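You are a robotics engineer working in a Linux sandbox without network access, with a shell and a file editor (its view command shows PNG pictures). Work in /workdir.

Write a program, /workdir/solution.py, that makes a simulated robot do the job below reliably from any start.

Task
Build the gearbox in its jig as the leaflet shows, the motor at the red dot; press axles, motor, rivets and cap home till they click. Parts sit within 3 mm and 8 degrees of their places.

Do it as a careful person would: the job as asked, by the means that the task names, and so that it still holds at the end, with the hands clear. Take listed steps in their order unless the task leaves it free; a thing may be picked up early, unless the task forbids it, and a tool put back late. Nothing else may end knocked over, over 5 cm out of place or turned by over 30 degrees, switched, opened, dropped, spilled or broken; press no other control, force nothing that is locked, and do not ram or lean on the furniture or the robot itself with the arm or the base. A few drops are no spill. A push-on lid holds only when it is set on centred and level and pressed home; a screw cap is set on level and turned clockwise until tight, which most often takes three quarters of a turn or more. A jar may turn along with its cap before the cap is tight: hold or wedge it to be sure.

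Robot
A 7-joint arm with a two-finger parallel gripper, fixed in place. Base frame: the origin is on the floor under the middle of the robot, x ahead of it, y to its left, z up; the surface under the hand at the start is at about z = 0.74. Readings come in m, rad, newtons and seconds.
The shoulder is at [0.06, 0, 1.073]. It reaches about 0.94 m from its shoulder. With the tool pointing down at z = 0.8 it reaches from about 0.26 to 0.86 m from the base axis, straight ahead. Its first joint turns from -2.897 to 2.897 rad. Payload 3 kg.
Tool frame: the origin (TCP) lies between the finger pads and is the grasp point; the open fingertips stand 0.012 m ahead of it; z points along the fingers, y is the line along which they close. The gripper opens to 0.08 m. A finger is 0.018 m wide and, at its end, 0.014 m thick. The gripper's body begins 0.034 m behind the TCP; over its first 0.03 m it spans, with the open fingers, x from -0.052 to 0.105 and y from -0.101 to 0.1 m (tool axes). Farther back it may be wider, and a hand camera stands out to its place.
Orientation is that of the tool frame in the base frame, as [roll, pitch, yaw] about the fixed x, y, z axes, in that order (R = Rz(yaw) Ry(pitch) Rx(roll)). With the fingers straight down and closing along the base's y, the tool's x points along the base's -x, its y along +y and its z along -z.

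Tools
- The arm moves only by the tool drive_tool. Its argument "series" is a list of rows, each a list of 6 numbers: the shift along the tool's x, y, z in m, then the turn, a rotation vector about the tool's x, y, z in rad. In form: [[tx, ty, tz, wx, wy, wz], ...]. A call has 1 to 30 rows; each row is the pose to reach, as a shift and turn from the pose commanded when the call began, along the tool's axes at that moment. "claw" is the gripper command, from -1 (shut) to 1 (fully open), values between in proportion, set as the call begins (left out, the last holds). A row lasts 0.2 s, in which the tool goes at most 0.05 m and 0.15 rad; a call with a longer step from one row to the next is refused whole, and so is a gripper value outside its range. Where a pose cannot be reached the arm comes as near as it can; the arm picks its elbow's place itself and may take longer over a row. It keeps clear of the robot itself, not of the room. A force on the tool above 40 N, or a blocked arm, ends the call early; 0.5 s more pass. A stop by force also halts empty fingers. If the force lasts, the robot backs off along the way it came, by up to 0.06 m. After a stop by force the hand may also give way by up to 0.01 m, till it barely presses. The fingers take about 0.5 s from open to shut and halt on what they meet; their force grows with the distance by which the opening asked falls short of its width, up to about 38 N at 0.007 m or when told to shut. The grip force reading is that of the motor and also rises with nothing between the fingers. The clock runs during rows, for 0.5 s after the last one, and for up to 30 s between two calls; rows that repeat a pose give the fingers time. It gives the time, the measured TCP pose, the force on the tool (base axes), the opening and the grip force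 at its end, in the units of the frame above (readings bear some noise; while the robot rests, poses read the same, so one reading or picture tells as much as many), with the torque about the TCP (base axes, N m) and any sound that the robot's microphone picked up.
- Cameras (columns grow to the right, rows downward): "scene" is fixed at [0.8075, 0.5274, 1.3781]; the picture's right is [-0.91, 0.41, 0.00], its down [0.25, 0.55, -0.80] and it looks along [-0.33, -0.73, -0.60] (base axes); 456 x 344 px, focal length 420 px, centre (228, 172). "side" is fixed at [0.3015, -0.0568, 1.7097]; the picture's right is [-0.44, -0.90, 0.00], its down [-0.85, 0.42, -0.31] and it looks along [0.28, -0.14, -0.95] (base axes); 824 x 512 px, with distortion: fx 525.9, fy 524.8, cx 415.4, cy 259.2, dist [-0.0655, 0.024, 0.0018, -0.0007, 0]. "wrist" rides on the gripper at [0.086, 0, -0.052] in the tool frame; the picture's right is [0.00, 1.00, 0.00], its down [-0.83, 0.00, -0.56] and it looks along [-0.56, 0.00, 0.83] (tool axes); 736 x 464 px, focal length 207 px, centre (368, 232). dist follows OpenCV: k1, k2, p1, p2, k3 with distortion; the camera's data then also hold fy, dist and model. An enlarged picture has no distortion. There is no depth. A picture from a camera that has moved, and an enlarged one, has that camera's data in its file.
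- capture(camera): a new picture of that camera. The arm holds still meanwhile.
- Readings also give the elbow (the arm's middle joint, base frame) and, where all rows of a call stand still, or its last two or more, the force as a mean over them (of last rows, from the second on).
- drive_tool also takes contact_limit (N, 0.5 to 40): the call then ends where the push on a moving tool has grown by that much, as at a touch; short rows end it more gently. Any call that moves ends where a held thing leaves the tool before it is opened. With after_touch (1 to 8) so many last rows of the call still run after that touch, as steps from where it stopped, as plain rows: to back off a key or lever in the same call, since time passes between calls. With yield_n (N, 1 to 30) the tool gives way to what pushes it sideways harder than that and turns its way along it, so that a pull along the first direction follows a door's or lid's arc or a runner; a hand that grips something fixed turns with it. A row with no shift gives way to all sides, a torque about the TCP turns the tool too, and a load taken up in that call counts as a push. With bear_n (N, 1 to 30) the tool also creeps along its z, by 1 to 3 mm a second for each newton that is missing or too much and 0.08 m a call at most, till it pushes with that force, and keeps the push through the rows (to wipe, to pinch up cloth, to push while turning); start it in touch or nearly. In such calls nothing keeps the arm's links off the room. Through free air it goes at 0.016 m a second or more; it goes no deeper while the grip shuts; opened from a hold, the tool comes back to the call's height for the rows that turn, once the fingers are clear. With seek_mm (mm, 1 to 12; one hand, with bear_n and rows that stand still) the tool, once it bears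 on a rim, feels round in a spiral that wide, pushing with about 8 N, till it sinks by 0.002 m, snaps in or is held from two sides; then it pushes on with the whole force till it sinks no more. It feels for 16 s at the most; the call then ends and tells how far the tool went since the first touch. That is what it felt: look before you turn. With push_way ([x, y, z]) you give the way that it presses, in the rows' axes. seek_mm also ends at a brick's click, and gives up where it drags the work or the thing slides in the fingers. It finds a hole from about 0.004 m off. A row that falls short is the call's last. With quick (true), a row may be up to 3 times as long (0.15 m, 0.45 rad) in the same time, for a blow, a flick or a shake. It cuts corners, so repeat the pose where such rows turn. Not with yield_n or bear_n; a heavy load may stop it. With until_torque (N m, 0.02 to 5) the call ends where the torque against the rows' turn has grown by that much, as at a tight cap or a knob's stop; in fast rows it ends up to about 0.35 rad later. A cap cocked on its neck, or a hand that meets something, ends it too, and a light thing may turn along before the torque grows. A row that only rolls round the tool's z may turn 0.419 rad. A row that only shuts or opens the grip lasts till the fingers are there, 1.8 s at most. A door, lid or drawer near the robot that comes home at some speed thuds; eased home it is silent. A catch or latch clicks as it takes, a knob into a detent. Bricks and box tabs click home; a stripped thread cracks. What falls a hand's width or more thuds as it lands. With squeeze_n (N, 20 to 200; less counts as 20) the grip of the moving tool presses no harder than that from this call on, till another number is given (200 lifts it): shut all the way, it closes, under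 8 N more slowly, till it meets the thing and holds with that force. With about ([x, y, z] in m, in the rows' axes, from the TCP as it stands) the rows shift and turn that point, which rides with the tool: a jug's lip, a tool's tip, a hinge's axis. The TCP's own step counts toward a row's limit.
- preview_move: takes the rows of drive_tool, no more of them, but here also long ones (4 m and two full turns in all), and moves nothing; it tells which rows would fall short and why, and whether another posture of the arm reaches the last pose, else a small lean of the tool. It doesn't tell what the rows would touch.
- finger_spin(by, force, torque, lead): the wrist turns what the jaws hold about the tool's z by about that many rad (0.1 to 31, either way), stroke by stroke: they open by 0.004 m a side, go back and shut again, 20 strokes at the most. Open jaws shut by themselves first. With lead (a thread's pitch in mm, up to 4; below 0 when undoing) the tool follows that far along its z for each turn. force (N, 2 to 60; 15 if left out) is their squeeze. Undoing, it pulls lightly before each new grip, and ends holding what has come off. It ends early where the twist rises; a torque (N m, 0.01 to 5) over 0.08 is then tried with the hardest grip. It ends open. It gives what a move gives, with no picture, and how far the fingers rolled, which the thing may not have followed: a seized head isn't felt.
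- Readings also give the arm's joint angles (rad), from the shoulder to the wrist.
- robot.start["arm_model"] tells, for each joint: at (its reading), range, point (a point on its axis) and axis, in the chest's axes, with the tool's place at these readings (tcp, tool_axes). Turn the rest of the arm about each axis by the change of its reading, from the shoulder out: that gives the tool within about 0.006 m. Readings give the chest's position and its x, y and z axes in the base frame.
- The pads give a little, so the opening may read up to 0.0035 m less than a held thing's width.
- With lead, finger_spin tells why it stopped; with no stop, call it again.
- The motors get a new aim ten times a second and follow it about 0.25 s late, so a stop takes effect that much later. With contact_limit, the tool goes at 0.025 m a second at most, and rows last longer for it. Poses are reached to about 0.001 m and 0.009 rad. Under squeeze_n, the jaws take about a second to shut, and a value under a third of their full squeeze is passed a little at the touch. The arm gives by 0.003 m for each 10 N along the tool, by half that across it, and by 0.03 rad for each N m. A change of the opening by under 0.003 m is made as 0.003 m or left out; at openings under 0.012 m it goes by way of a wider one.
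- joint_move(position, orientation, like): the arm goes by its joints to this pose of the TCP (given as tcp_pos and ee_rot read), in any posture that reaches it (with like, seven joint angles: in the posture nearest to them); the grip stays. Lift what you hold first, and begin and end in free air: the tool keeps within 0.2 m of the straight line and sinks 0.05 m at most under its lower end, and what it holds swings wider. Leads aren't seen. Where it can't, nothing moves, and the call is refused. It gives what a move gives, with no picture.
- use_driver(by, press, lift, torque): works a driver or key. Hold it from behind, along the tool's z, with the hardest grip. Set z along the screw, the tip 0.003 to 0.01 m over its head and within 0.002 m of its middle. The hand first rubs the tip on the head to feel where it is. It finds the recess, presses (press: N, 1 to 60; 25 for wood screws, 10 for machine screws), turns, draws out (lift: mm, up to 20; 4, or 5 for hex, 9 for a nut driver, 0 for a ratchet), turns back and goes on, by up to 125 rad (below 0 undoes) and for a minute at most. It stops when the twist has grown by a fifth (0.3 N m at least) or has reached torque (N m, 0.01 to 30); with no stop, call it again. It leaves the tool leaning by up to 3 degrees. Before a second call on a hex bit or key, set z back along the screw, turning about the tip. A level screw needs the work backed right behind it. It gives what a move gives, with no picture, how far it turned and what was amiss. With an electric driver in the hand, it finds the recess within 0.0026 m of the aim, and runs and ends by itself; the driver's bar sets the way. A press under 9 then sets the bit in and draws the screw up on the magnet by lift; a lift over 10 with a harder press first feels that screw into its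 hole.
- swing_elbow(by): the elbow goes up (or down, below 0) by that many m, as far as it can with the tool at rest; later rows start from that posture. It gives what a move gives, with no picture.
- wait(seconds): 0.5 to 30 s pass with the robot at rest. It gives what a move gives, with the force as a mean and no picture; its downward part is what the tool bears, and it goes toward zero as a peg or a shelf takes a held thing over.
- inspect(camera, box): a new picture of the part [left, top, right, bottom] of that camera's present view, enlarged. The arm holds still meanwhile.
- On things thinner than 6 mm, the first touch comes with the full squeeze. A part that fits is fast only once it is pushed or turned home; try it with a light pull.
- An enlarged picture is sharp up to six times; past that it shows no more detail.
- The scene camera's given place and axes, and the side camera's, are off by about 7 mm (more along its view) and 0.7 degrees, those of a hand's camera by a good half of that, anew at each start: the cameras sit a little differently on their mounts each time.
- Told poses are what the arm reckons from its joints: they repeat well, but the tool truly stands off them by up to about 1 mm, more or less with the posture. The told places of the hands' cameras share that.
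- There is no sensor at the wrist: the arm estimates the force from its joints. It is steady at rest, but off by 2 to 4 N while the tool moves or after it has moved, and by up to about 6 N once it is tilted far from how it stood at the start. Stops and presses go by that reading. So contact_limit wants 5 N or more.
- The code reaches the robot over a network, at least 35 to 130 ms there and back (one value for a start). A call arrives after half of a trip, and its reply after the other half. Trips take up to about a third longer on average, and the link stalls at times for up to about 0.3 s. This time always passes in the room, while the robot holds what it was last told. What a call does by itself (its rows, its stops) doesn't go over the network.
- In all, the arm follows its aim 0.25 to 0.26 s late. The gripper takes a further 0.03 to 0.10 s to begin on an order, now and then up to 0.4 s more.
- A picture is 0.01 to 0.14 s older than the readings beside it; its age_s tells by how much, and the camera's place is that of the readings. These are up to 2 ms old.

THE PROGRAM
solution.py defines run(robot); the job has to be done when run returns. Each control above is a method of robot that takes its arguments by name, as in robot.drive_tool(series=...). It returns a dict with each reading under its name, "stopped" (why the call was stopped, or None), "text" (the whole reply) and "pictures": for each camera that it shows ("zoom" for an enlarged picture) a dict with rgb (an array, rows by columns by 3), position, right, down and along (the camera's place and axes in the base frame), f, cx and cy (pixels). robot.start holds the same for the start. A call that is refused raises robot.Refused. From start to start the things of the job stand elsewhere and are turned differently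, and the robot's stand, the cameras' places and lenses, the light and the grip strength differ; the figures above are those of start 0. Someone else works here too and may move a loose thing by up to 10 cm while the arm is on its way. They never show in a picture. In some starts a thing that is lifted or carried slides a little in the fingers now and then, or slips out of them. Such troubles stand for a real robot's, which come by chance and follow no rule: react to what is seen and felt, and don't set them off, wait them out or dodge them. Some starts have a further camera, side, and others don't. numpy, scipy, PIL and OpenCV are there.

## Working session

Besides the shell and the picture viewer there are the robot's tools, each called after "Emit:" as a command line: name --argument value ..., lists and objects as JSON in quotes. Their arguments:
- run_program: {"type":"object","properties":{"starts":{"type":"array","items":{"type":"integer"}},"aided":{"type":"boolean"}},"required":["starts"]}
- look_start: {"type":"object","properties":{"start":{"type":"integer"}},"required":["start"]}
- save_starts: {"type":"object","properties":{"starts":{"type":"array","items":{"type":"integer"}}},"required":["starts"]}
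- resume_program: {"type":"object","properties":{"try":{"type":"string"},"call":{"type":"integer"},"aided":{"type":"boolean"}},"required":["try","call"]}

Start 0 reads:
time: 0.0
tcp_pos: [0.4013, 0.2158, 1.0606]
ee_rot: [-3.142, 0.002, -3.141]
force: [0.0, 0.0, 0.0]
ft_torque: [0.0, 0.0, 0.0]
finger_gap: 0.0799
finger_force: 0.2
joint angles: [0.564, -0.428, 0.0, 2.541, 0.0, 1.028, 0.564]
elbow: [0.0131, -0.0302, 1.3949]
chest position: [0.0, -0.0, 1.073]
chest axes: [[1.0, 0.0004, 0.0], [-0.0004, 1.0, 0.0], [0.0, 0.0, 1.0]]
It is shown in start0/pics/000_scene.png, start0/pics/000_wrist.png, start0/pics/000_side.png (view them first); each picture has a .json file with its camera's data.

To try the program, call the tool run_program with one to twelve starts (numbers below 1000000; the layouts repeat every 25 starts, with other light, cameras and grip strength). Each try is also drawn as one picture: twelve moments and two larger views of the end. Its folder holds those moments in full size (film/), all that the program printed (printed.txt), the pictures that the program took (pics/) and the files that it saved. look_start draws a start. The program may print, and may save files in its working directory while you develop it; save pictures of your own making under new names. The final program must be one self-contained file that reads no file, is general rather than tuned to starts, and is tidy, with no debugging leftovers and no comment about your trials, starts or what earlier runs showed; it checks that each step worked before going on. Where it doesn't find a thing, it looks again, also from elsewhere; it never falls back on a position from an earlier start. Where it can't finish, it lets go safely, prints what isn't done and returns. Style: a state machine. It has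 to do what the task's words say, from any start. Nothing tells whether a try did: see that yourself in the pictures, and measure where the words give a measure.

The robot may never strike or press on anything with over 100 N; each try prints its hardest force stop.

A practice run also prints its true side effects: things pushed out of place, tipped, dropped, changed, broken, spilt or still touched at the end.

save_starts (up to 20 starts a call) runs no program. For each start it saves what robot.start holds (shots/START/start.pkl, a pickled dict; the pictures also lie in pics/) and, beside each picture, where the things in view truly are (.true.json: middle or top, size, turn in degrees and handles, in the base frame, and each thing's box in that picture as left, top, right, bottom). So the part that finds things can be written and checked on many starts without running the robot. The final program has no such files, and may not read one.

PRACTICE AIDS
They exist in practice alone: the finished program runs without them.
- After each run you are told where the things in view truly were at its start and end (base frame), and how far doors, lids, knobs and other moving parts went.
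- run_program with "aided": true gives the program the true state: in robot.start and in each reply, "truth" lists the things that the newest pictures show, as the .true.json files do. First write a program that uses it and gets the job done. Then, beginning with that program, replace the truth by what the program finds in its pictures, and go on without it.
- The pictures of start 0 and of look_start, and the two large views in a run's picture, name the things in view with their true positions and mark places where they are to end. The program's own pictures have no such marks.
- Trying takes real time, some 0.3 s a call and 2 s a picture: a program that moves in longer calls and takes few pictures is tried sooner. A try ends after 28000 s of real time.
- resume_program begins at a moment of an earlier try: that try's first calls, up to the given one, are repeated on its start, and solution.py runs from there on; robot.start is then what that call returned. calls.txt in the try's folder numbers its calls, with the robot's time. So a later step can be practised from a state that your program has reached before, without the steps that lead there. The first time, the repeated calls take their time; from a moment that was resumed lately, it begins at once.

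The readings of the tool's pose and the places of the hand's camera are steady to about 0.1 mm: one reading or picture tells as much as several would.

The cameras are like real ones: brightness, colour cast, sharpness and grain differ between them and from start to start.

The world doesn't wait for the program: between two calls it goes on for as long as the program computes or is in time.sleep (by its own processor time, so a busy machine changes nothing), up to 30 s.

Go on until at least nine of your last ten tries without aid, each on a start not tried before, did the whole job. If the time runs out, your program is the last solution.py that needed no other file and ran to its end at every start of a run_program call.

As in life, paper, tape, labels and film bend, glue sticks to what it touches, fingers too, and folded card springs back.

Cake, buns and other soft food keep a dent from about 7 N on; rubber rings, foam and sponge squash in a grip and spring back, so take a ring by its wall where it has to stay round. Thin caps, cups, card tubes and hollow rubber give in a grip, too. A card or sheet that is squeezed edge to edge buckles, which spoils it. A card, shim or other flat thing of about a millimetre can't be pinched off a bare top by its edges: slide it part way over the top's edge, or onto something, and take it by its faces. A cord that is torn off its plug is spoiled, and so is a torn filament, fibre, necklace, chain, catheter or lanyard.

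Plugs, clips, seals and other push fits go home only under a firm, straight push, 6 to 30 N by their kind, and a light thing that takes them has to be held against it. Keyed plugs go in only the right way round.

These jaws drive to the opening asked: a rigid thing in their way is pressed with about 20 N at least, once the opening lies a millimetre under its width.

```bash
cd /workdir; ls -laR . | head -50; for f in start0/pics/*.json; do echo $f; cat $f; echo; done; nproc; python3 -c "import cv2, numpy, scipy; print(cv2.__version__, numpy.__version__, scipy.__version__)"
```

```text
.:
total 16
drwxr-xr-x  4 agent agent 4096 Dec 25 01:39 .
drwxr-xr-x 22 root  root  4096 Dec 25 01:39 ..
drwxr-xr-x  2 agent agent 4096 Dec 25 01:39 pics
drwxr-xr-x  3 agent agent 4096 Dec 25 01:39 start0

./pics:
total 8
drwxr-xr-x 2 agent agent 4096 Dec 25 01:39 .
drwxr-xr-x 4 agent agent 4096 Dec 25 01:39 ..

./start0:
total 12
drwxr-xr-x 3 agent agent 4096 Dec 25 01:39 .
drwxr-xr-x 4 agent agent 4096 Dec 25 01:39 ..
drwxr-xr-x 2 agent agent 4096 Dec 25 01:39 pics

./start0/pics:
total 1284
drwxr-xr-x 2 agent agent   4096 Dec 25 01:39 .
drwxr-xr-x 3 agent agent   4096 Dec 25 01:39 ..
-rw-r--r-- 1 agent agent    198 Jan  1  1970 000_scene.json
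-rw-r--r-- 1 agent agent 217783 Jan  1  1970 000_scene.png
-rw-r--r-- 1 agent agent    273 Jan  1  1970 000_side.json
-rw-r--r-- 1 agent agent 577333 Jan  1  1970 000_side.png
-rw-r--r-- 1 agent agent    192 Jan  1  1970 000_wrist.json
-rw-r--r-- 1 agent agent 493399 Jan  1  1970 000_wrist.png
start0/pics/000_scene.json
{"position": [0.8075, 0.5274, 1.3781], "right": [-0.9113, 0.4118, 0.0], "down": [0.2486, 0.5501, -0.7972], "along": [-0.3283, -0.7265, -0.6037], "f": 420.4, "cx": 228.0, "cy": 172.0, "age_s": 0.103}
start0/pics/000_side.json
{"position": [0.3015, -0.0568, 1.7097], "right": [-0.4379, -0.899, 0.0], "down": [-0.854, 0.416, -0.3123], "along": [0.2808, -0.1368, -0.95], "f": 525.9, "cx": 415.4, "cy": 259.2, "fy": 524.8, "dist": [-0.0655, 0.024, 0.0018, -0.0007, 0], "model": "radial", "age_s": 0.092}
start0/pics/000_wrist.json
{"position": [0.3144, 0.2163, 1.1132], "right": [-0.0013, 1.0, 0.0001], "down": [0.8251, 0.001, 0.565], "along": [0.565, 0.0008, -0.8251], "f": 207.1, "cx": 368.0, "cy": 232.0, "age_s": 0.112}
2
4.12.0 2.3.5 1.16.1
```

View /workdir/start0/pics/000_scene.png

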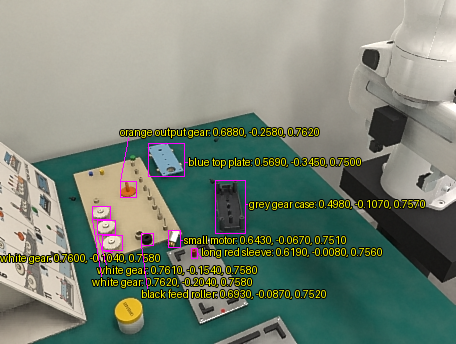

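View /workdir/start0/pics/000_wrist.png

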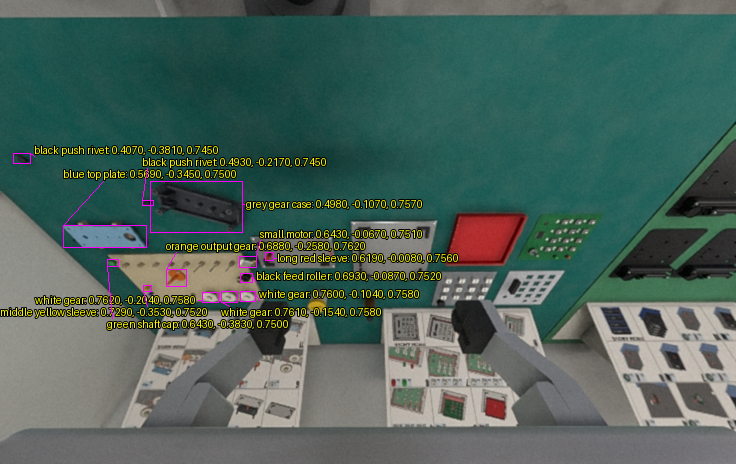

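View /workdir/start0/pics/000_side.png

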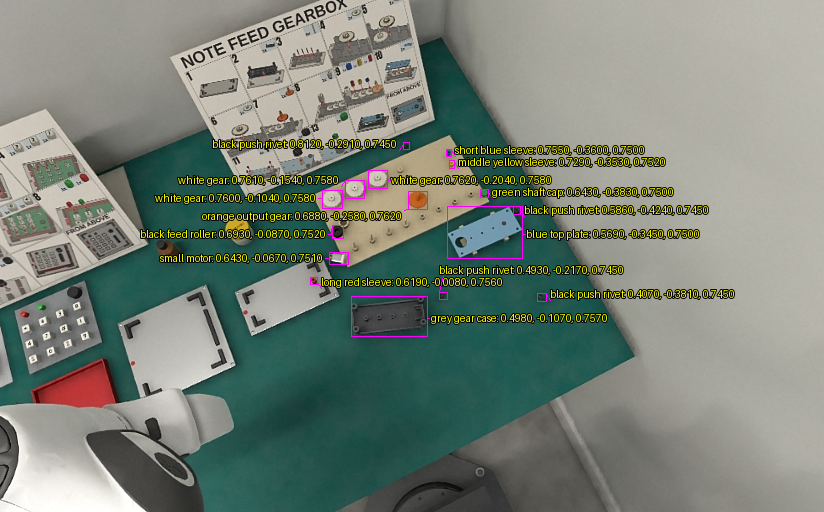

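Emit:
save_starts --starts '[0,1,2,3,4,5,6,7,8,9,10,11,12,13,14,15,16,17,18,19]'

```text
shots/0: start.pkl, pics/000_scene.true.json, pics/000_wrist.true.json, pics/000_side.true.json
shots/1: start.pkl, pics/000_scene.true.json, pics/000_wrist.true.json, pics/000_side.true.json
shots/2: start.pkl, pics/000_scene.true.json, pics/000_wrist.true.json, pics/000_side.true.json
shots/3: start.pkl, pics/000_scene.true.json, pics/000_wrist.true.json, pics/000_side.true.json
shots/4: start.pkl, pics/000_scene.true.json, pics/000_wrist.true.json, pics/000_side.true.json
shots/5: start.pkl, pics/000_scene.true.json, pics/000_wrist.true.json, pics/000_side.true.json
shots/6: start.pkl, pics/000_scene.true.json, pics/000_wrist.true.json, pics/000_side.true.json
shots/7: start.pkl, pics/000_scene.true.json, pics/000_wrist.true.json, pics/000_side.true.json
shots/8: start.pkl, pics/000_scene.true.json, pics/000_wrist.true.json, pics/000_side.true.json
shots/9: start.pkl, pics/000_scene.true.json, pics/000_wrist.true.json, pics/000_side.true.json
shots/10: start.pkl, pics/000_scene.true.json, pics/000_wrist.true.json, pics/000_side.true.json
shots/11: start.pkl, pics/000_scene.true.json, pics/000_wrist.true.json, pics/000_side.true.json
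shots/12: start.pkl, pics/000_scene.true.json, pics/000_wrist.true.json, pics/000_side.true.json
shots/13: start.pkl, pics/000_scene.true.json, pics/000_wrist.true.json, pics/000_side.true.json
shots/14: start.pkl, pics/000_scene.true.json, pics/000_wrist.true.json, pics/000_side.true.json
shots/15: start.pkl, pics/000_scene.true.json, pics/000_wrist.true.json, pics/000_side.true.json
shots/16: start.pkl, pics/000_scene.true.json, pics/000_wrist.true.json, pics/000_side.true.json
shots/17: start.pkl, pics/000_scene.true.json, pics/000_wrist.true.json, pics/000_side.true.json
shots/18: start.pkl, pics/000_scene.true.json, pics/000_wrist.true.json, pics/000_side.true.json
shots/19: start.pkl, pics/000_scene.true.json, pics/000_wrist.true.json, pics/000_side.true.json
```

Emit:
save_starts --starts '[20,21,22,23,24]'

```text
shots/20: start.pkl, pics/000_scene.true.json, pics/000_wrist.true.json, pics/000_side.true.json
shots/21: start.pkl, pics/000_scene.true.json, pics/000_wrist.true.json, pics/000_side.true.json
shots/22: start.pkl, pics/000_scene.true.json, pics/000_wrist.true.json, pics/000_side.true.json
shots/23: start.pkl, pics/000_scene.true.json, pics/000_wrist.true.json, pics/000_side.true.json
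shots/24: start.pkl, pics/000_scene.true.json, pics/000_wrist.true.json, pics/000_side.true.json
```

```bash
cd /workdir; ls -R shots/0; python3 -c "
import json,pickle
for c in ['side']:
    d=json.load(open(f'shots/0/pics/000_{c}.true.json'))
    print(type(d))
    for t in (d if isinstance(d,list) else d.items()): print(t)
s=pickle.load(open('shots/0/start.pkl','rb'))
for k,v in s.items():
    if k!='pictures': print(k,':',v)
"
```

```text
shots/0:
pics
start.pkl

shots/0/pics:
000_scene.json
000_scene.png
000_scene.true.json
000_side.json
000_side.png
000_side.true.json
000_wrist.json
000_wrist.png
000_wrist.true.json
<class 'dict'>
('time_s', 0.0)
('things', [{'name': 'grey gear case', 'centre': [0.498, -0.107, 0.757], 'size': [0.136, 0.054, 0.034], 'yaw': 71.0, 'tilt': 0, 'foot_top_z': [0.74, 0.774], 'box': [351, 296, 427, 336]}, {'name': 'white gear', 'centre': [0.76, -0.104, 0.758], 'size': [0.035, 0.035, 0.008], 'yaw': -89.0, 'tilt': 0, 'foot_top_z': [0.754, 0.761], 'box': [322, 190, 342, 208]}, {'name': 'white gear', 'centre': [0.761, -0.154, 0.758], 'size': [0.035, 0.035, 0.008], 'yaw': -89.0, 'tilt': 0, 'foot_top_z': [0.754, 0.761], 'box': [345, 180, 364, 198]}, {'name': 'white gear', 'centre': [0.762, -0.204, 0.758], 'size': [0.035, 0.035, 0.008], 'yaw': -89.0, 'tilt': 0, 'foot_top_z': [0.754, 0.761], 'box': [368, 170, 387, 188]}, {'name': 'orange output gear', 'centre': [0.688, -0.258, 0.762], 'size': [0.035, 0.035, 0.033], 'yaw': -163.0, 'tilt': 0, 'foot_top_z': [0.746, 0.779], 'box': [408, 191, 427, 209]}, {'name': 'long red sleeve', 'centre': [0.619, -0.008, 0.756], 'size': [0.009, 0.009, 0.016], 'yaw': -57.0, 'tilt': 0, 'foot_top_z': [0.748, 0.764], 'box': [310, 277, 317, 284]}, {'name': 'middle yellow sleeve', 'centre': [0.729, -0.353, 0.752], 'size':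 [0.009, 0.009, 0.012], 'yaw': -143.0, 'tilt': 0, 'foot_top_z': [0.746, 0.758], 'box': [449, 160, 454, 168]}, {'name': 'short blue sleeve', 'centre': [0.755, -0.36, 0.75], 'size': [0.009, 0.009, 0.008], 'yaw': -95.0, 'tilt': 0, 'foot_top_z': [0.746, 0.754], 'box': [446, 149, 451, 156]}, {'name': 'blue top plate', 'centre': [0.569, -0.345, 0.75], 'size': [0.136, 0.054, 0.003], 'yaw': -91.0, 'tilt': 0, 'foot_top_z': [0.749, 0.752], 'box': [447, 206, 522, 258]}, {'name': 'black feed roller', 'centre': [0.693, -0.087, 0.752], 'size': [0.021, 0.021, 0.012], 'yaw': -121.0, 'tilt': 0, 'foot_top_z': [0.746, 0.758], 'box': [332, 225, 343, 238]}, {'name': 'small motor', 'centre': [0.643, -0.067, 0.751], 'size': [0.015, 0.02, 0.032], 'yaw': 91.0, 'tilt': 73, 'foot_top_z': [0.737, 0.765], 'box': [329, 252, 348, 264]}, {'name': 'black push rivet', 'centre': [0.493, -0.217, 0.745], 'size': [0.01, 0.01, 0.016], 'yaw': -80.0, 'tilt': 90, 'foot_top_z': [0.74, 0.75], 'box': [439, 292, 447, 299]}, {'name': 'black push rivet', 'centre': [0.812, -0.291, 0.745], 'size': [0.01, 0.01, 0.016], 'yaw': -42.0, 'tilt': 90, 'foot_top_z': [0.74, 0.75], 'box': [403, 142, 409, 149]}, {'name': 'black push rivet', 'centre': [0.586, -0.424, 0.745], 'size': [0.01, 0.01, 0.016], 'yaw': -89.0, 'tilt': 90, 'foot_top_z': [0.739, 0.751], 'box': [513, 206, 520, 214]}, {'name': 'black push rivet', 'centre': [0.407, -0.381, 0.745], 'size': [0.01, 0.01, 0.016], 'yaw': -155.0, 'tilt': 90, 'foot_top_z': [0.74, 0.75], 'box': [537, 293, 546, 301]}, {'name': 'green shaft cap', 'centre': [0.643, -0.383, 0.75], 'size': [0.014, 0.014, 0.009], 'yaw': -6.0, 'tilt': 0, 'foot_top_z': [0.746, 0.755], 'box': [480, 189, 488, 197]}])
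stopped : None
text : time: 0.0
tcp_pos: [0.4013, 0.2158, 1.0606]
ee_rot: [-3.142, 0.002, -3.141]
force: [0.0, 0.0, 0.0]
ft_torque: [0.0, 0.0, 0.0]
finger_gap: 0.0799
finger_force: 0.2
joint angles: [0.564, -0.428, 0.0, 2.541, 0.0, 1.028, 0.564]
elbow: [0.0131, -0.0302, 1.3949]
chest position: [0.0, -0.0, 1.073]
chest axes: [[1.0, 0.0004, 0.0], [-0.0004, 1.0, 0.0], [0.0, 0.0, 1.0]]
time : 0.0
tcp_pos : [0.4013, 0.2158, 1.0606]
ee_rot : [-3.142, 0.002, -3.141]
force : [0.0, 0.0, 0.0]
ft_torque : [0.0, 0.0, 0.0]
finger_gap : 0.0799
finger_force : 0.2
joint angles : [0.564, -0.428, 0.0, 2.541, 0.0, 1.028, 0.564]
elbow : [0.0131, -0.0302, 1.3949]
chest position : [0.0, -0.0, 1.073]
chest axes : [[1.0, 0.0004, 0.0], [-0.0004, 1.0, 0.0], [0.0, 0.0, 1.0]]
arm_model : {'at': [0.56322, -0.4283, 0.00017, 2.54033, -0.00017, 1.028, 0.56339], 'range': [[-2.86234, 2.86234], [-1.72788, 1.72788], [-2.86234, 2.86234], [0.10472, 3.03687], [-2.86234, 2.86234], [-0.57596, 3.12414], [-3.64774, 2.07694]], 'point': [[0.06, 0.0, 0.0], [0.06, 0.0, 0.0], [-0.051, -0.0701, 0.2875], [0.0125, -0.03, 0.3217], [0.3267, 0.1685, 0.1946], [0.3267, 0.1685, 0.1946], [0.4012, 0.2155, 0.0877]], 'axis': [[0.0, 0.0, 1.0], [-0.5339, 0.8455, 0.0], [-0.3511, -0.2217, 0.9097], [-0.5341, 0.8454, -0.0001], [0.7246, 0.4577, -0.5152], [-0.5342, 0.8454, -0.0003], [0.0014, 0.0005, -1.0]], 'slides': [False, False, False, False, False, False, False], 'tcp': [0.4013, 0.2156, -0.0123], 'tool_axes': [[-1.0, -0.0002, -0.0014], [-0.0002, 1.0, 0.0005], [0.0014, 0.0005, -1.0]]}
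```

```bash
cd /workdir; cat > summ.py <<'E'
import json,pickle,glob
for s in range(25):
    st=pickle.load(open(f'shots/{s}/start.pkl','rb'))
    seen={}
    for c in ['side','scene','wrist']:
        try: d=json.load(open(f'shots/{s}/pics/000_{c}.true.json'))
        except: continue
        for t in d['things']:
            seen[(t['name'],tuple(t['centre']))]=t
    print('==',s,st['tcp_pos'],st['chest position'],list(st['pictures']))
    out=[]
    for (n,c),t in sorted(seen.items()):
        out.append(f"{n.split()[-2][:3] if 'sleeve' in n else n.split()[-1][:3]}{'' if 'gear' not in n else n[0]}({c[0]*1000:.0f},{c[1]*1000:.0f},{c[2]*1000:.0f}|{t['yaw']:.0f},{t['tilt']})")
    print(' '.join(out))
E
python3 summ.py
```

```text
== 0 [0.4013, 0.2158, 1.0606] [0.0, -0.0, 1.073] ['scene', 'wrist', 'side']
rol(693,-87,752|-121,0) riv(407,-381,745|-155,90) riv(493,-217,745|-80,90) riv(586,-424,745|-89,90) riv(812,-291,745|-42,90) pla(569,-345,750|-91,0) cap(643,-383,750|-6,0) casg(498,-107,757|71,0) red(619,-8,756|-57,0) yel(729,-353,752|-143,0) geao(688,-258,762|-163,0) blu(755,-360,750|-95,0) mot(643,-67,751|91,73) geaw(760,-104,758|-89,0) geaw(761,-154,758|-89,0) geaw(762,-204,758|-89,0)
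== 1 [0.4655, 0.2508, 1.0609] [0.0, -0.0, 1.0731] ['scene', 'wrist', 'side']
rol(604,181,746|57,0) riv(356,448,745|-130,90) riv(536,422,746|-148,51) riv(591,315,745|-152,90) riv(653,147,745|-164,90) pla(710,185,750|-47,0) cap(860,216,744|169,0) casg(462,252,757|-137,0) red(837,356,754|160,0) yel(633,411,752|-148,0) geao(762,405,770|-45,0) res(710,185,744|-47,0) mot(584,560,748|-15,90) geaw(656,511,758|-45,0) geaw(691,476,758|-45,0) geaw(727,440,758|-45,0)
== 2 [0.0637, -0.4087, 0.986] [0.0001, -0.0, 1.0731] ['scene', 'wrist', 'side']
rol(96,-609,746|161,0) riv(219,-765,745|113,90) riv(242,-679,751|33,90) riv(405,-594,751|-74,90) riv(425,-543,751|12,90) pla(193,-562,750|-132,0) cap(142,-703,744|88,0) casg(282,-402,757|112,0) red(372,-371,748|-127,0) yel(459,-692,746|52,0) geao(376,-670,762|91,0) blu(344,-563,750|80,0) mot(489,-486,748|64,90) geaw(440,-656,758|-135,0) geaw(475,-621,758|-135,0) geaw(511,-585,758|-135,0)
== 3 [0.1312, 0.4366, 1.0284] [-0.0, -0.0002, 1.0729] ['scene', 'wrist', 'side']
rol(465,208,746|39,0) riv(494,268,745|44,90) riv(537,184,745|-39,90) riv(798,194,745|-28,90) riv(858,250,745|83,90) pla(666,210,750|-45,0) cap(559,271,744|20,0) casg(379,345,757|-10,0) red(458,604,748|175,0) yel(817,296,752|-142,0) geao(747,378,762|11,0) blu(582,112,744|4,0) mot(492,475,757|159,90) geaw(656,511,758|-45,0) geaw(691,476,758|-45,0) geaw(727,440,758|-45,0)
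== 4 [0.2043, 0.3808, 1.0775] [-0.0, 0.0001, 1.073] ['scene', 'wrist', 'side']
rol(816,398,751|86,33) riv(544,506,745|-168,90) riv(774,444,746|46,103) riv(841,256,745|148,90) riv(874,267,745|89,90) pla(649,152,750|-41,0) cap(579,309,744|-35,0) casg(337,323,757|146,0) red(535,553,748|19,0) yel(803,189,746|-141,0) geao(796,328,762|87,0) mot(555,381,748|83,90) geaw(656,511,758|-45,0) geaw(691,476,758|-45,0) geaw(727,440,758|-45,0)
== 5 [0.4391, 0.206, 1.0787] [0.0, -0.0, 1.073] ['scene', 'wrist', 'side']
rol(599,440,752|-48,0) riv(327,398,745|44,90) riv(390,244,745|-47,90) riv(457,488,753|-42,90) pla(615,185,750|-44,0) cap(677,241,744|129,0) casg(470,316,757|-161,0) red(743,301,754|-149,0) yel(677,385,752|136,0) geao(754,435,762|-21,0) res(615,185,744|-44,0) blu(430,512,752|-142,0) mot(582,490,754|-73,90) geaw(616,548,758|-46,0) geaw(651,513,758|-46,0) geaw(686,477,758|-46,0)
== 6 [0.3998, 0.0463, 1.062] [-0.0001, 0.0, 1.0729] ['scene', 'wrist', 'side']
rol(792,-301,752|94,0) riv(587,-146,745|50,90) riv(641,-243,751|-77,90) riv(765,56,745|-110,90) riv(826,-144,745|-138,90) pla(583,-271,750|-91,0) cap(400,-134,744|111,0) casg(435,9,757|-18,0) red(739,-57,754|-73,0) yel(521,-327,746|-129,0) geao(775,-202,770|-90,0) blu(542,-38,744|-16,0) mot(696,23,748|-124,90) geaw(775,-152,758|-90,0) geaw(775,-102,758|-90,0) geaw(775,-52,758|-90,0)
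== 7 [0.41, -0.2593, 0.9769] [-0.0002, -0.0001, 1.073] ['scene', 'wrist', 'side']
rol(584,-177,746|-95,0) riv(441,-202,745|78,90) riv(603,-276,745|-89,90) riv(658,-343,751|-138,90) riv(694,11,745|-127,90) pla(496,-329,750|-62,0) cap(526,68,744|-58,0) casg(469,-97,757|69,0) red(813,-362,748|-111,0) yel(694,-430,746|-94,0) geao(802,-285,762|-93,0) blu(817,-418,744|-6,0) mot(752,-18,748|136,90) geaw(775,-202,758|-90,0) geaw(775,-152,758|-90,0) geaw(775,-102,758|-90,0)
== 8 [0.2602, -0.3175, 1.0243] [-0.0, 0.0001, 1.073] ['scene', 'wrist', 'side']
rol(635,-150,750|-125,21) riv(518,-391,745|142,90) riv(559,-147,745|-36,90) riv(633,-352,745|155,90) riv(764,68,745|54,90) pla(570,-273,750|-90,0) cap(702,-277,750|63,0) casg(396,-176,757|59,0) red(694,121,748|79,0) yel(611,-385,746|100,0) geao(752,-232,762|100,0) blu(759,21,744|-73,0) mot(631,13,756|-114,90) geaw(783,-160,758|-91,0) geaw(783,-110,758|-91,0) geaw(784,-60,758|-91,0)
== 9 [0.2153, -0.2578, 1.037] [0.0002, 0.0001, 1.0731] ['scene', 'wrist', 'side']
rol(723,-276,752|-83,0) riv(478,-292,745|-83,90) riv(528,-195,745|155,90) riv(567,-289,745|-7,90) riv(778,120,745|-102,90) pla(452,-194,750|-98,0) cap(707,80,744|60,0) casg(464,2,757|43,0) red(829,167,748|-61,0) yel(639,-335,746|-90,0) geao(754,-189,762|112,0) blu(529,105,744|-28,0) mot(726,34,752|90,106) geaw(775,-103,758|-90,0) geaw(775,-53,758|-90,0) geaw(775,-3,758|-90,0)
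== 10 [0.4279, 0.3241, 1.0184] [0.0, -0.0001, 1.0731] ['scene', 'wrist', 'side']
rol(550,311,746|-81,0) riv(493,589,745|-123,90) riv(596,600,745|25,90) riv(599,362,746|-99,103) riv(774,316,751|-36,90) pla(655,181,750|-22,0) cap(803,284,750|-153,0) casg(900,278,757|50,0) red(560,538,748|144,0) yel(495,197,746|33,0) geao(745,355,762|40,0) blu(502,372,744|133,0) mot(540,503,748|44,90) geaw(656,511,758|-45,0) geaw(691,476,758|-45,0) geaw(727,440,758|-45,0)
== 11 [0.4687, -0.0248, 0.9869] [0.0002, -0.0001, 1.0732] ['scene', 'wrist', 'side']
rol(623,-332,746|-167,0) riv(417,-124,745|-162,90) riv(587,14,745|140,90) riv(715,-64,751|-66,90) riv(819,-197,748|8,180) pla(492,-228,750|-84,0) cap(797,-163,750|-85,0) casg(453,66,757|119,0) red(826,-315,748|86,0) yel(716,-320,746|-176,0) geao(747,-168,762|-121,0) blu(464,-115,744|-107,0) mot(715,80,748|-173,90) geaw(775,-102,758|-90,0) geaw(775,-52,758|-90,0) geaw(775,-2,758|-90,0)
== 12 [0.3795, 0.2846, 1.0571] [-0.0001, -0.0001, 1.0731] ['scene', 'wrist', 'side']
rol(708,-210,752|-124,0) riv(511,-282,745|75,90) riv(639,-81,751|-97,90) riv(718,-351,745|-167,90) riv(817,-266,748|-12,180) pla(574,-241,750|-95,0) cap(571,-74,744|-26,0) casg(449,-96,757|165,0) red(673,-325,748|163,0) yel(818,-194,745|92,90) geao(775,-152,770|-90,0) blu(549,-120,744|-145,0) mot(728,17,754|49,91) geaw(775,-102,758|-90,0) geaw(775,-52,758|-90,0) geaw(775,-2,758|-90,0)
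== 13 [0.4734, -0.2564, 0.9838] [-0.0001, 0.0001, 1.0731] ['scene', 'wrist', 'side']
rol(765,-335,746|61,0) riv(413,-99,745|60,90) riv(540,-322,745|143,90) riv(551,-108,745|13,90) riv(849,-286,745|-130,90) pla(570,-223,750|-90,0) cap(684,-352,744|163,0) casg(492,-22,757|-171,0) red(718,-314,748|137,0) yel(593,-51,746|87,0) geao(735,-200,762|76,0) blu(722,182,744|72,0) mot(625,11,751|180,73) geaw(775,-102,758|-90,0) geaw(775,-52,758|-90,0) geaw(775,-2,758|-90,0)
== 14 [0.4701, -0.1207, 1.0663] [-0.0001, 0.0001, 1.0729] ['scene', 'wrist', 'side']
rol(705,-489,746|-144,0) riv(485,-219,745|-87,90) riv(611,-391,745|-90,90) riv(721,-65,745|164,90) riv(779,-360,751|-162,90) pla(570,-372,750|-90,0) cap(665,-112,747|9,90) casg(417,-69,757|-84,0) red(768,-468,748|-105,0) yel(635,-444,746|20,0) geao(741,-402,762|-123,0) blu(712,-14,744|98,0) mot(718,-152,766|-90,0) geaw(775,-252,758|-90,0) geaw(775,-202,758|-90,0) geaw(775,-152,758|-90,0)
== 15 [0.396, 0.0807, 1.0542] [-0.0, 0.0, 1.073] ['scene', 'wrist', 'side']
rol(694,305,746|-39,0) riv(663,238,754|26,92) riv(666,119,745|48,90) riv(678,472,751|-83,90) riv(789,247,745|-82,90) pla(638,267,750|-49,0) cap(622,385,744|73,0) casg(490,358,757|-167,0) red(577,406,748|-52,0) yel(745,419,752|108,0) geao(820,416,762|11,0) blu(421,451,744|-61,0) mot(569,549,751|135,76) geaw(656,582,758|-45,0) geaw(691,546,758|-45,0) geaw(727,511,758|-45,0)
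== 16 [0.3959, -0.2806, 1.0489] [0.0001, 0.0, 1.0729] ['scene', 'wrist', 'side']
rol(572,-96,746|67,0) riv(715,-334,751|99,90) riv(724,-422,745|-134,90) riv(742,-318,751|151,90) riv(769,-11,745|-106,90) pla(559,-357,750|-97,0) cap(784,-452,744|121,0) casg(486,-154,757|85,0) red(646,-419,748|-94,0) yel(679,-414,746|163,0) geao(723,-238,762|85,0) blu(442,-385,744|60,0) mot(625,-71,749|-13,97) geaw(775,-203,758|-90,0) geaw(775,-153,758|-90,0) geaw(775,-103,758|-90,0)
== 17 [0.3565, -0.3292, 1.0592] [-0.0001, 0.0001, 1.073] ['scene', 'wrist', 'side']
rol(471,-304,746|167,0) riv(449,107,745|150,90) riv(473,-240,745|-104,90) riv(616,-200,745|17,90) riv(858,-371,745|-79,90) pla(575,-255,750|-92,0) cap(704,-368,744|49,180) casg(447,-56,757|13,0) red(688,-191,754|39,0) yel(645,-281,752|-14,0) geao(781,-320,762|151,0) res(575,-255,744|-92,0) mot(611,-84,748|77,90) geaw(776,-68,758|-89,0) geaw(777,-118,758|-89,0) geaw(778,-168,758|-89,0)
== 18 [0.4216, 0.2404, 0.9884] [0.0, -0.0001, 1.073] ['scene', 'wrist', 'side']
rol(490,655,746|42,0) riv(514,476,745|90,90) riv(536,596,745|34,90) riv(664,425,751|126,90) riv(683,359,751|-33,90) pla(637,269,750|-44,0) cap(854,360,744|91,0) casg(440,435,757|127,0) red(535,451,748|-59,0) yel(528,229,746|134,0) geao(716,469,762|103,0) blu(586,397,744|-10,0) mot(436,585,756|-113,90) geaw(620,617,758|-45,0) geaw(656,582,758|-45,0) geaw(691,546,758|-45,0)
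== 19 [0.4222, -0.1841, 0.9802] [-0.0, -0.0001, 1.0729] ['scene', 'wrist', 'side']
rol(849,-308,746|177,0) riv(414,-161,745|137,90) riv(630,-290,745|-156,77) riv(703,-119,751|-24,90) riv(814,-319,745|95,90) pla(442,-191,750|-116,0) cap(525,-144,744|137,0) casg(390,61,757|32,0) red(715,88,748|-89,0) yel(641,-65,752|-4,0) geao(764,-218,762|81,0) blu(713,-85,750|-111,0) mot(699,-27,754|-166,90) geaw(775,-102,758|-90,0) geaw(775,-52,758|-90,0) geaw(775,-2,758|-90,0)
== 20 [-0.1733, 0.5073, 1.0325] [-0.0, -0.0001, 1.0729] ['scene', 'wrist', 'side']
rol(396,732,752|-80,0) riv(96,804,745|-2,90) riv(229,736,751|164,90) riv(481,610,745|-69,90) riv(490,665,745|33,90) pla(365,557,750|-1,0) cap(470,508,744|149,0) casg(342,427,757|2,0) red(59,695,748|-83,0) yel(409,697,752|68,0) geao(358,778,762|-158,0) blu(306,620,744|84,0) mot(113,686,748|167,90) geaw(171,785,758|0,0) geaw(221,785,758|0,0) geaw(271,785,758|0,0)
== 21 [0.412, 0.1038, 1.0647] [-0.0001, 0.0, 1.0729] ['scene', 'wrist', 'side']
rol(839,174,746|105,0) riv(514,24,745|-126,90) riv(600,-128,745|101,90) riv(690,94,745|172,90) riv(716,184,745|-160,90) pla(514,-239,750|-70,0) cap(686,-107,750|70,0) casg(392,-27,757|55,0) red(753,-320,748|-159,0) yel(722,97,746|-62,0) geao(765,-221,762|-27,0) blu(721,-272,750|-77,0) mot(730,-38,754|-148,90) geaw(775,-102,758|-90,0) geaw(775,-52,758|-90,0) geaw(775,-2,758|-90,0)
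== 22 [0.4953, -0.0226, 1.0654] [0.0002, 0.0002, 1.0729] ['scene', 'wrist', 'side']
rol(761,326,752|143,0) riv(461,201,745|-34,90) riv(527,560,745|-98,90) riv(553,584,745|32,90) riv(624,505,745|138,90) pla(647,164,750|-77,0) cap(741,237,750|66,0) casg(375,321,757|47,0) red(501,359,748|-118,0) yel(595,535,746|-10,0) geao(777,383,770|-50,0) blu(462,271,744|-6,0) mot(543,508,748|130,90) geaw(680,497,758|-50,0) geaw(712,459,758|-50,0) geaw(745,421,758|-50,0)
== 23 [0.4916, -0.0626, 1.0487] [0.0, -0.0001, 1.073] ['scene', 'wrist', 'side']
rol(709,158,746|-106,0) riv(637,-91,751|39,90) riv(700,-108,751|18,90) riv(704,-305,745|53,90) riv(791,-156,754|-7,180) pla(530,-169,750|-97,0) cap(861,-306,744|9,0) casg(514,0,757|141,0) red(675,96,745|-90,90) yel(549,-313,746|-128,0) geao(785,-229,762|-134,0) blu(757,-317,744|7,0) mot(693,-23,754|-125,90) geaw(775,-102,758|-90,0) geaw(775,-52,758|-90,0) geaw(775,-2,758|-90,0)
== 24 [0.2281, -0.4564, 1.0183] [0.0, 0.0, 1.0728] ['scene', 'wrist', 'side']
rol(801,-487,750|-124,25) riv(428,-294,745|-18,90) riv(623,-535,745|143,90) riv(713,-501,745|61,90) riv(721,-367,751|78,90) pla(584,-405,750|-91,0) cap(793,-138,744|64,0) casg(491,-192,757|-133,0) red(384,-201,748|177,0) yel(725,-403,752|155,0) geao(775,-352,770|-90,0) blu(385,-374,744|40,0) mot(726,-106,748|29,90) geaw(775,-302,758|-90,0) geaw(775,-252,758|-90,0) geaw(775,-202,758|-90,0)
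```

```bash
cd /workdir; cat > solution.py <<'E'
import numpy as np, cv2
def save(n, r):
    p = r['pictures'].get('zoom')
    cv2.imwrite(n+'.png', p['rgb'][:,:,::-1])
    print(n, p['rgb'].shape, {k:v for k,v in p.items() if k!='rgb'}, r['time'])
def run(robot):
    save('z_leaf', robot.inspect(camera='side', box=[165,0,445,210]))
    save('z_kit', robot.inspect(camera='side', box=[300,120,540,280]))
    save('z_jig', robot.inspect(camera='side', box=[220,240,440,350]))
    r=robot.inspect(camera='wrist', box=[100,200,300,330])
    print(r['text'])
    save('z_w', r)
E
```

```text
(no output)
```

Emit:
run_program --starts '[0]'

```text
start 0: the program crashed; ended at 0 s after 1 calls; force stops 0; side effects: none; picture: runs/003_start0/film.png
truly, at the start (base frame, m): grey gear case middle [0.498, -0.107, 0.757], turned 71.0 degrees; white gear middle [0.76, -0.104, 0.758], turned -89.0 degrees; white gear middle [0.761, -0.154, 0.758], turned -89.0 degrees; white gear middle [0.762, -0.204, 0.758], turned -89.0 degrees; orange output gear middle [0.688, -0.258, 0.762], turned -163.0 degrees; long red sleeve middle [0.619, -0.008, 0.756], turned -57.0 degrees; middle yellow sleeve middle [0.729, -0.353, 0.752], turned -143.0 degrees; short blue sleeve middle [0.755, -0.36, 0.75], turned -95.0 degrees; blue top plate middle [0.569, -0.345, 0.75], turned -91.0 degrees; black feed roller middle [0.693, -0.087, 0.752], turned -121.0 degrees; small motor middle [0.643, -0.067, 0.751], turned 91.0 degrees; black push rivet middle [0.493, -0.217, 0.745], turned -80.0 degrees; black push rivet middle [0.812, -0.291, 0.745], turned -42.0 degrees; black push rivet middle [0.586, -0.424, 0.745], turned -89.0 degrees; black push rivet middle [0.407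, -0.381, 0.745], turned -155.0 degrees; green shaft cap middle [0.643, -0.383, 0.75], turned -6.0 degrees
truly, at the end (base frame, m): grey gear case middle [0.498, -0.107, 0.757], turned 71.0 degrees; white gear middle [0.76, -0.104, 0.758], turned -89.0 degrees; white gear middle [0.761, -0.154, 0.758], turned -89.0 degrees; white gear middle [0.762, -0.204, 0.758], turned -89.0 degrees; orange output gear middle [0.688, -0.258, 0.762], turned -163.0 degrees; long red sleeve middle [0.619, -0.008, 0.756], turned -57.0 degrees; middle yellow sleeve middle [0.729, -0.353, 0.752], turned -143.0 degrees; short blue sleeve middle [0.755, -0.36, 0.75], turned -95.0 degrees; blue top plate middle [0.569, -0.345, 0.75], turned -91.0 degrees; black feed roller middle [0.693, -0.087, 0.752], turned -121.0 degrees; small motor middle [0.643, -0.067, 0.751], turned 91.0 degrees; black push rivet middle [0.493, -0.217, 0.745], turned -80.0 degrees; black push rivet middle [0.812, -0.291, 0.745], turned -42.0 degrees; black push rivet middle [0.586, -0.424, 0.745], turned -89.0 degrees; black push rivet middle [0.407, -0.381, 0.745], turned -155.0 degrees; green shaft cap middle [0.643, -0.383, 0.75], turned -6.0 degrees
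Traceback (most recent call last):
  File "solution.py", line 7, in run
    save('z_leaf', robot.inspect(camera='side', box=[165,0,445,210]))
    ~~~~^^^^^^^^^^^^^^^^^^^^^^^^^^^^^^^^^^^^^^^^^^^^^^^^^^^^^^^^^^^^^
  File "solution.py", line 5, in save
    print(n, p['rgb'].shape, {k:v for k,v in p.items() if k!='rgb'}, r['time'])
                                                                     ~^^^^^^^^
KeyError: 'time'
```

```bash
cd /workdir; sed -i "s/, r\['time'\])/, list(r))/" solution.py; ls -R runs/003_start0; cat runs/003_start0/calls.txt
```

```text
runs/003_start0:
calls.txt
film
film.png
pics
printed.txt
solution.py
z_leaf.png

runs/003_start0/film:
00_0s.png
01_0s.png
02_0s.png
03_0s.png
04_0s.png
05_0s.png
06_0s.png
07_0s.png
08_0s.png
09_0s.png
10_0s.png
11_0s.png

runs/003_start0/pics:
000_scene.json
000_scene.png
000_side.json
000_side.png
000_wrist.json
000_wrist.png
001_zoom.json
001_zoom.png
1 0.1 s inspect
```

Emit:
run_program --starts '[0]'

```text
start 0: the program ran to its end; ended at 0 s after 4 calls; force stops 0; side effects: none; picture: runs/004_start0/film.png
truly, at the start (base frame, m): grey gear case middle [0.498, -0.107, 0.757], turned 71.0 degrees; white gear middle [0.76, -0.104, 0.758], turned -89.0 degrees; white gear middle [0.761, -0.154, 0.758], turned -89.0 degrees; white gear middle [0.762, -0.204, 0.758], turned -89.0 degrees; orange output gear middle [0.688, -0.258, 0.762], turned -163.0 degrees; long red sleeve middle [0.619, -0.008, 0.756], turned -57.0 degrees; middle yellow sleeve middle [0.729, -0.353, 0.752], turned -143.0 degrees; short blue sleeve middle [0.755, -0.36, 0.75], turned -95.0 degrees; blue top plate middle [0.569, -0.345, 0.75], turned -91.0 degrees; black feed roller middle [0.693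, -0.087, 0.752], turned -121.0 degrees; small motor middle [0.643, -0.067, 0.751], turned 91.0 degrees; black push rivet middle [0.493, -0.217, 0.745], turned -80.0 degrees; black push rivet middle [0.812, -0.291, 0.745], turned -42.0 degrees; black push rivet middle [0.586, -0.424, 0.745], turned -89.0 degrees; black push rivet middle [0.407, -0.381, 0.745], turned -155.0 degrees; green shaft cap middle [0.643, -0.383, 0.75], turned -6.0 degrees
truly, at the end (base frame, m): grey gear case middle [0.498, -0.107, 0.757], turned 71.0 degrees; white gear middle [0.76, -0.104, 0.758], turned -89.0 degrees; white gear middle [0.761, -0.154, 0.758], turned -89.0 degrees; white gear middle [0.762, -0.204, 0.758], turned -89.0 degrees; orange output gear middle [0.688, -0.258, 0.762], turned -163.0 degrees; long red sleeve middle [0.619, -0.008, 0.756], turned -57.0 degrees; middle yellow sleeve middle [0.729, -0.353, 0.752], turned -143.0 degrees; short blue sleeve middle [0.755, -0.36, 0.75], turned -95.0 degrees; blue top plate middle [0.569, -0.345, 0.75], turned -91.0 degrees; black feed roller middle [0.693, -0.087, 0.752], turned -121.0 degrees; steel axle middle [0.647, -0.105, 0.762], turned -89.0 degrees; steel axle middle [0.647, -0.141, 0.762], turned -89.0 degrees; steel axle middle [0.648, -0.177, 0.762], turned -89.0 degrees; steel axle middle [0.649, -0.213, 0.762], turned -89.0 degrees; small motor middle [0.643, -0.067, 0.751], turned 91.0 degrees; black push rivet middle [0.493, -0.217, 0.745], turned -80.0 degrees
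z_leaf (511, 824, 3) {'position': array([ 0.3015, -0.0568,  1.7097]), 'right': array([-0.4379, -0.899 ,  0.    ]), 'down': array([-0.854 ,  0.416 , -0.3123]), 'along': array([ 0.2808, -0.1368, -0.95  ]), 'f': 1231.2, 'cx': 677.9, 'cy': 626.5, 'age_s': 0.096} ['stopped', 'text', '2.34 times; it has an f, cx and cy of its own', 'pictures']
z_kit (511, 824, 3) {'position': array([ 0.3015, -0.0568,  1.7097]), 'right': array([-0.4379, -0.899 ,  0.    ]), 'down': array([-0.854 ,  0.416 , -0.3123]), 'along': array([ 0.2808, -0.1368, -0.95  ]), 'f': 1661.3, 'cx': 396.9, 'cy': 445.1, 'age_s': 0.106} ['stopped', 'text', '3.16 times; it has an f, cx and cy of its own', 'pictures']
z_jig (511, 824, 3) {'position': array([ 0.3015, -0.0568,  1.7097]), 'right': array([-0.4379, -0.899 ,  0.    ]), 'down': array([-0.854 ,  0.416 , -0.3123]), 'along': array([ 0.2808, -0.1368, -0.95  ]), 'f': 1953.2, 'cx': 732.2, 'cy': 121.5, 'age_s': 0.092} ['stopped', 'text', '3.71 times; it has an f, cx and cy of its own', 'pictures']
3.57 times; it has an f, cx and cy of its own
z_w (464, 736, 3) {'position': array([0.3145, 0.2161, 1.1132]), 'right': array([-1.e-03,  1.e+00,  2.e-04]), 'down': array([8.249e-01, 7.000e-04, 5.653e-01]), 'along': array([ 5.653e-01,  7.000e-04, -8.249e-01]), 'f': 739.1, 'cx': 967.6, 'cy': 114.2, 'age_s': 0.122} ['stopped', 'text', '3.57 times; it has an f, cx and cy of its own', 'pictures']
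```

View /workdir/runs/004_start0/z_leaf.png

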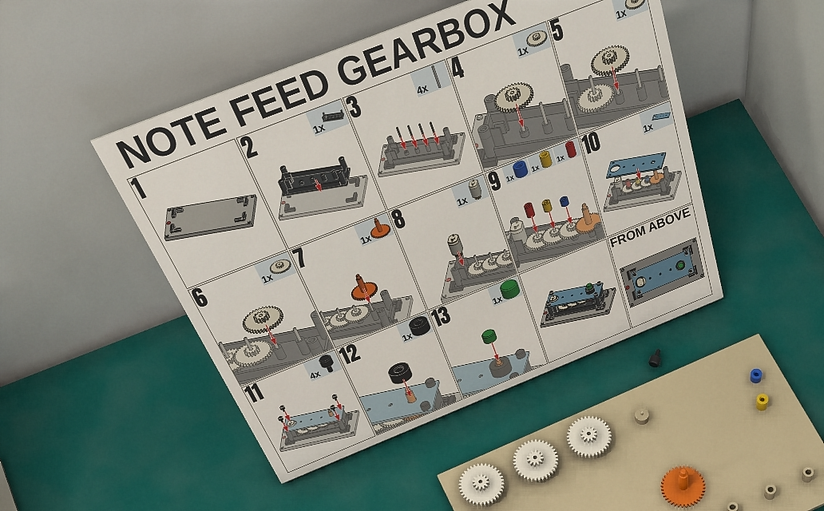

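View /workdir/runs/004_start0/z_kit.png

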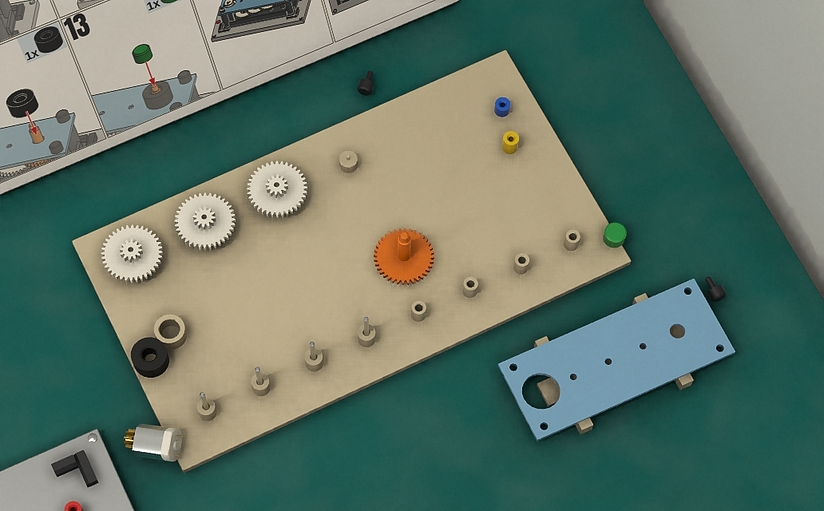

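View /workdir/runs/004_start0/z_jig.png

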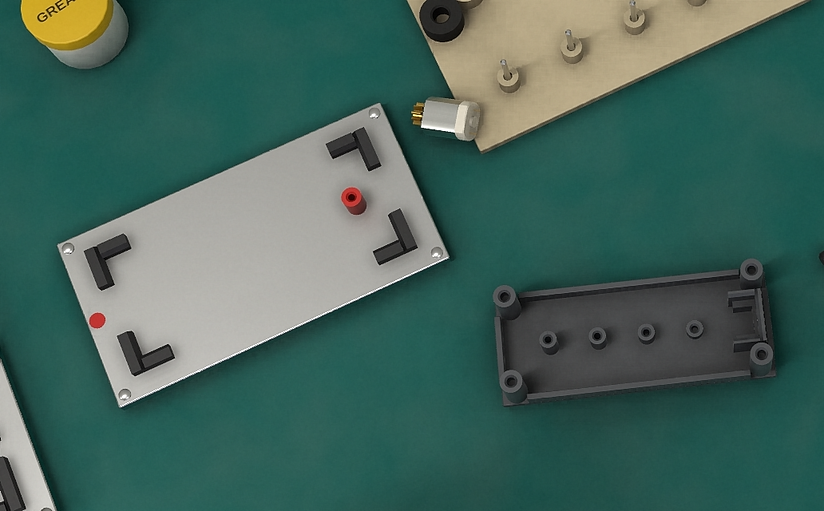

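```bash
cd /workdir; cat > solution.py <<'E'
import numpy as np, cv2
from scipy.spatial.transform import Rotation as Rot
def save(n, r, k='zoom'):
    p = r['pictures'].get(k)
    cv2.imwrite(n+'.png', p['rgb'][:,:,::-1])
def run(robot):
    # camera looks at -x of the tool
    R = Rot.from_euler('y',-25,degrees=True)*Rot.from_euler('xyz',[np.pi,0,np.pi])
    r = robot.joint_move(position=[0.74,-0.22,0.90], orientation=list(R.as_euler('xyz')))
    print(r['text']); print(list(r), list(r.get('pictures',{})))
    r = robot.capture(camera='wrist'); save('w0', r, 'wrist')
    r=robot.drive_tool(series=[[0,0,0,0,0,0]])
    print(r['text']); print(list(r), list(r.get('pictures',{})))
    save('w1', robot.inspect(camera='wrist', box=[200,60,540,280]))
    save('s1', robot.inspect(camera='side', box=[190,20,330,120]))
E
```

```text
(no output)
```

Emit:
run_program --starts '[0]'

```text
start 0: the program ran to its end; ended at 4 s after 5 calls; force stops 0; side effects: none; picture: runs/005_start0/film.png
truly, at the start (base frame, m): grey gear case middle [0.498, -0.107, 0.757], turned 71.0 degrees; white gear middle [0.76, -0.104, 0.758], turned -89.0 degrees; white gear middle [0.761, -0.154, 0.758], turned -89.0 degrees; white gear middle [0.762, -0.204, 0.758], turned -89.0 degrees; orange output gear middle [0.688, -0.258, 0.762], turned -163.0 degrees; long red sleeve middle [0.619, -0.008, 0.756], turned -57.0 degrees; middle yellow sleeve middle [0.729, -0.353, 0.752], turned -143.0 degrees; short blue sleeve middle [0.755, -0.36, 0.75], turned -95.0 degrees; blue top plate middle [0.569, -0.345, 0.75], turned -91.0 degrees; black feed roller middle [0.693, -0.087, 0.752], turned -121.0 degrees; small motor middle [0.643, -0.067, 0.751], turned 91.0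 degrees; black push rivet middle [0.493, -0.217, 0.745], turned -80.0 degrees; black push rivet middle [0.812, -0.291, 0.745], turned -42.0 degrees; black push rivet middle [0.586, -0.424, 0.745], turned -89.0 degrees; black push rivet middle [0.407, -0.381, 0.745], turned -155.0 degrees; green shaft cap middle [0.643, -0.383, 0.75], turned -6.0 degrees
truly, at the end (base frame, m): grey gear case middle [0.498, -0.107, 0.757], turned 71.0 degrees; white gear middle [0.76, -0.104, 0.758], turned -89.0 degrees; white gear middle [0.761, -0.154, 0.758], turned -89.0 degrees; white gear middle [0.762, -0.204, 0.758], turned -89.0 degrees; orange output gear middle [0.688, -0.258, 0.762], turned -163.0 degrees; long red sleeve middle [0.619, -0.008, 0.756], turned -57.0 degrees; middle yellow sleeve middle [0.729, -0.353, 0.752], turned -143.0 degrees; short blue sleeve middle [0.755, -0.36, 0.75], turned -95.0 degrees; blue top plate middle [0.569, -0.345, 0.75], turned -91.0 degrees; black feed roller middle [0.693, -0.087, 0.752], turned -121.0 degrees; small motor middle [0.643, -0.067, 0.751], turned 91.0 degrees; black push rivet middle [0.493, -0.217, 0.745], turned -80.0 degrees; black push rivet middle [0.812, -0.291, 0.745], turned -42.0 degrees; black push rivet middle [0.586, -0.424, 0.745], turned -89.0 degrees; black push rivet middle [0.407, -0.381, 0.745], turned -155.0 degrees; green shaft cap middle [0.643, -0.383, 0.75], turned -6.0 degrees
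time: 2.5
tcp_pos: [0.7401, -0.2202, 0.8995]
ee_rot: [3.138, 0.44, -3.14]
force: [-0.4, 0.4, 0.8]
ft_torque: [-0.1, -0.05, -0.06]
finger_gap: 0.0799
finger_force: 0.1
joint angles: [-0.435, 0.576, 0.134, 1.862, 0.25, 0.3, -0.565]
elbow: [0.283, -0.0922, 1.2929]
chest position: [0.0, -0.0001, 1.073]
chest axes: [[1.0, -0.0002, 0.0], [0.0002, 1.0, 0.0], [0.0, 0.0, 1.0]]
['stopped', 'text', 'time', 'tcp_pos', 'ee_rot', 'force', 'ft_torque', 'finger_gap', 'finger_force', 'joint angles', 'elbow', 'chest position', 'chest axes', 'pictures'] []
time: 3.5
tcp_pos: [0.7403, -0.2201, 0.8997]
ee_rot: [3.138, 0.44, -3.14]
force: [-0.4, 0.4, 0.9]
mean force: [-0.37, 0.35, 0.89]
ft_torque: [-0.1, -0.06, -0.06]
finger_gap: 0.0799
finger_force: 0.0
joint angles: [-0.435, 0.576, 0.133, 1.862, 0.25, 0.298, -0.564]
elbow: [0.283, -0.091, 1.293]
joints allow a turn about the tool's z of: [3.142, -3.84]
chest position: [0.0, -0.0, 1.073]
chest axes: [[1.0, 0.0, 0.0], [0.0, 1.0, 0.0], [0.0, 0.0, 1.0]]
['stopped', 'text', 'time', 'tcp_pos', 'ee_rot', 'force', 'mean force', 'ft_torque', 'finger_gap', 'finger_force', 'joint angles', 'elbow', "joints allow a turn about the tool's z of", 'chest position', 'chest axes', 'pictures'] []
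```

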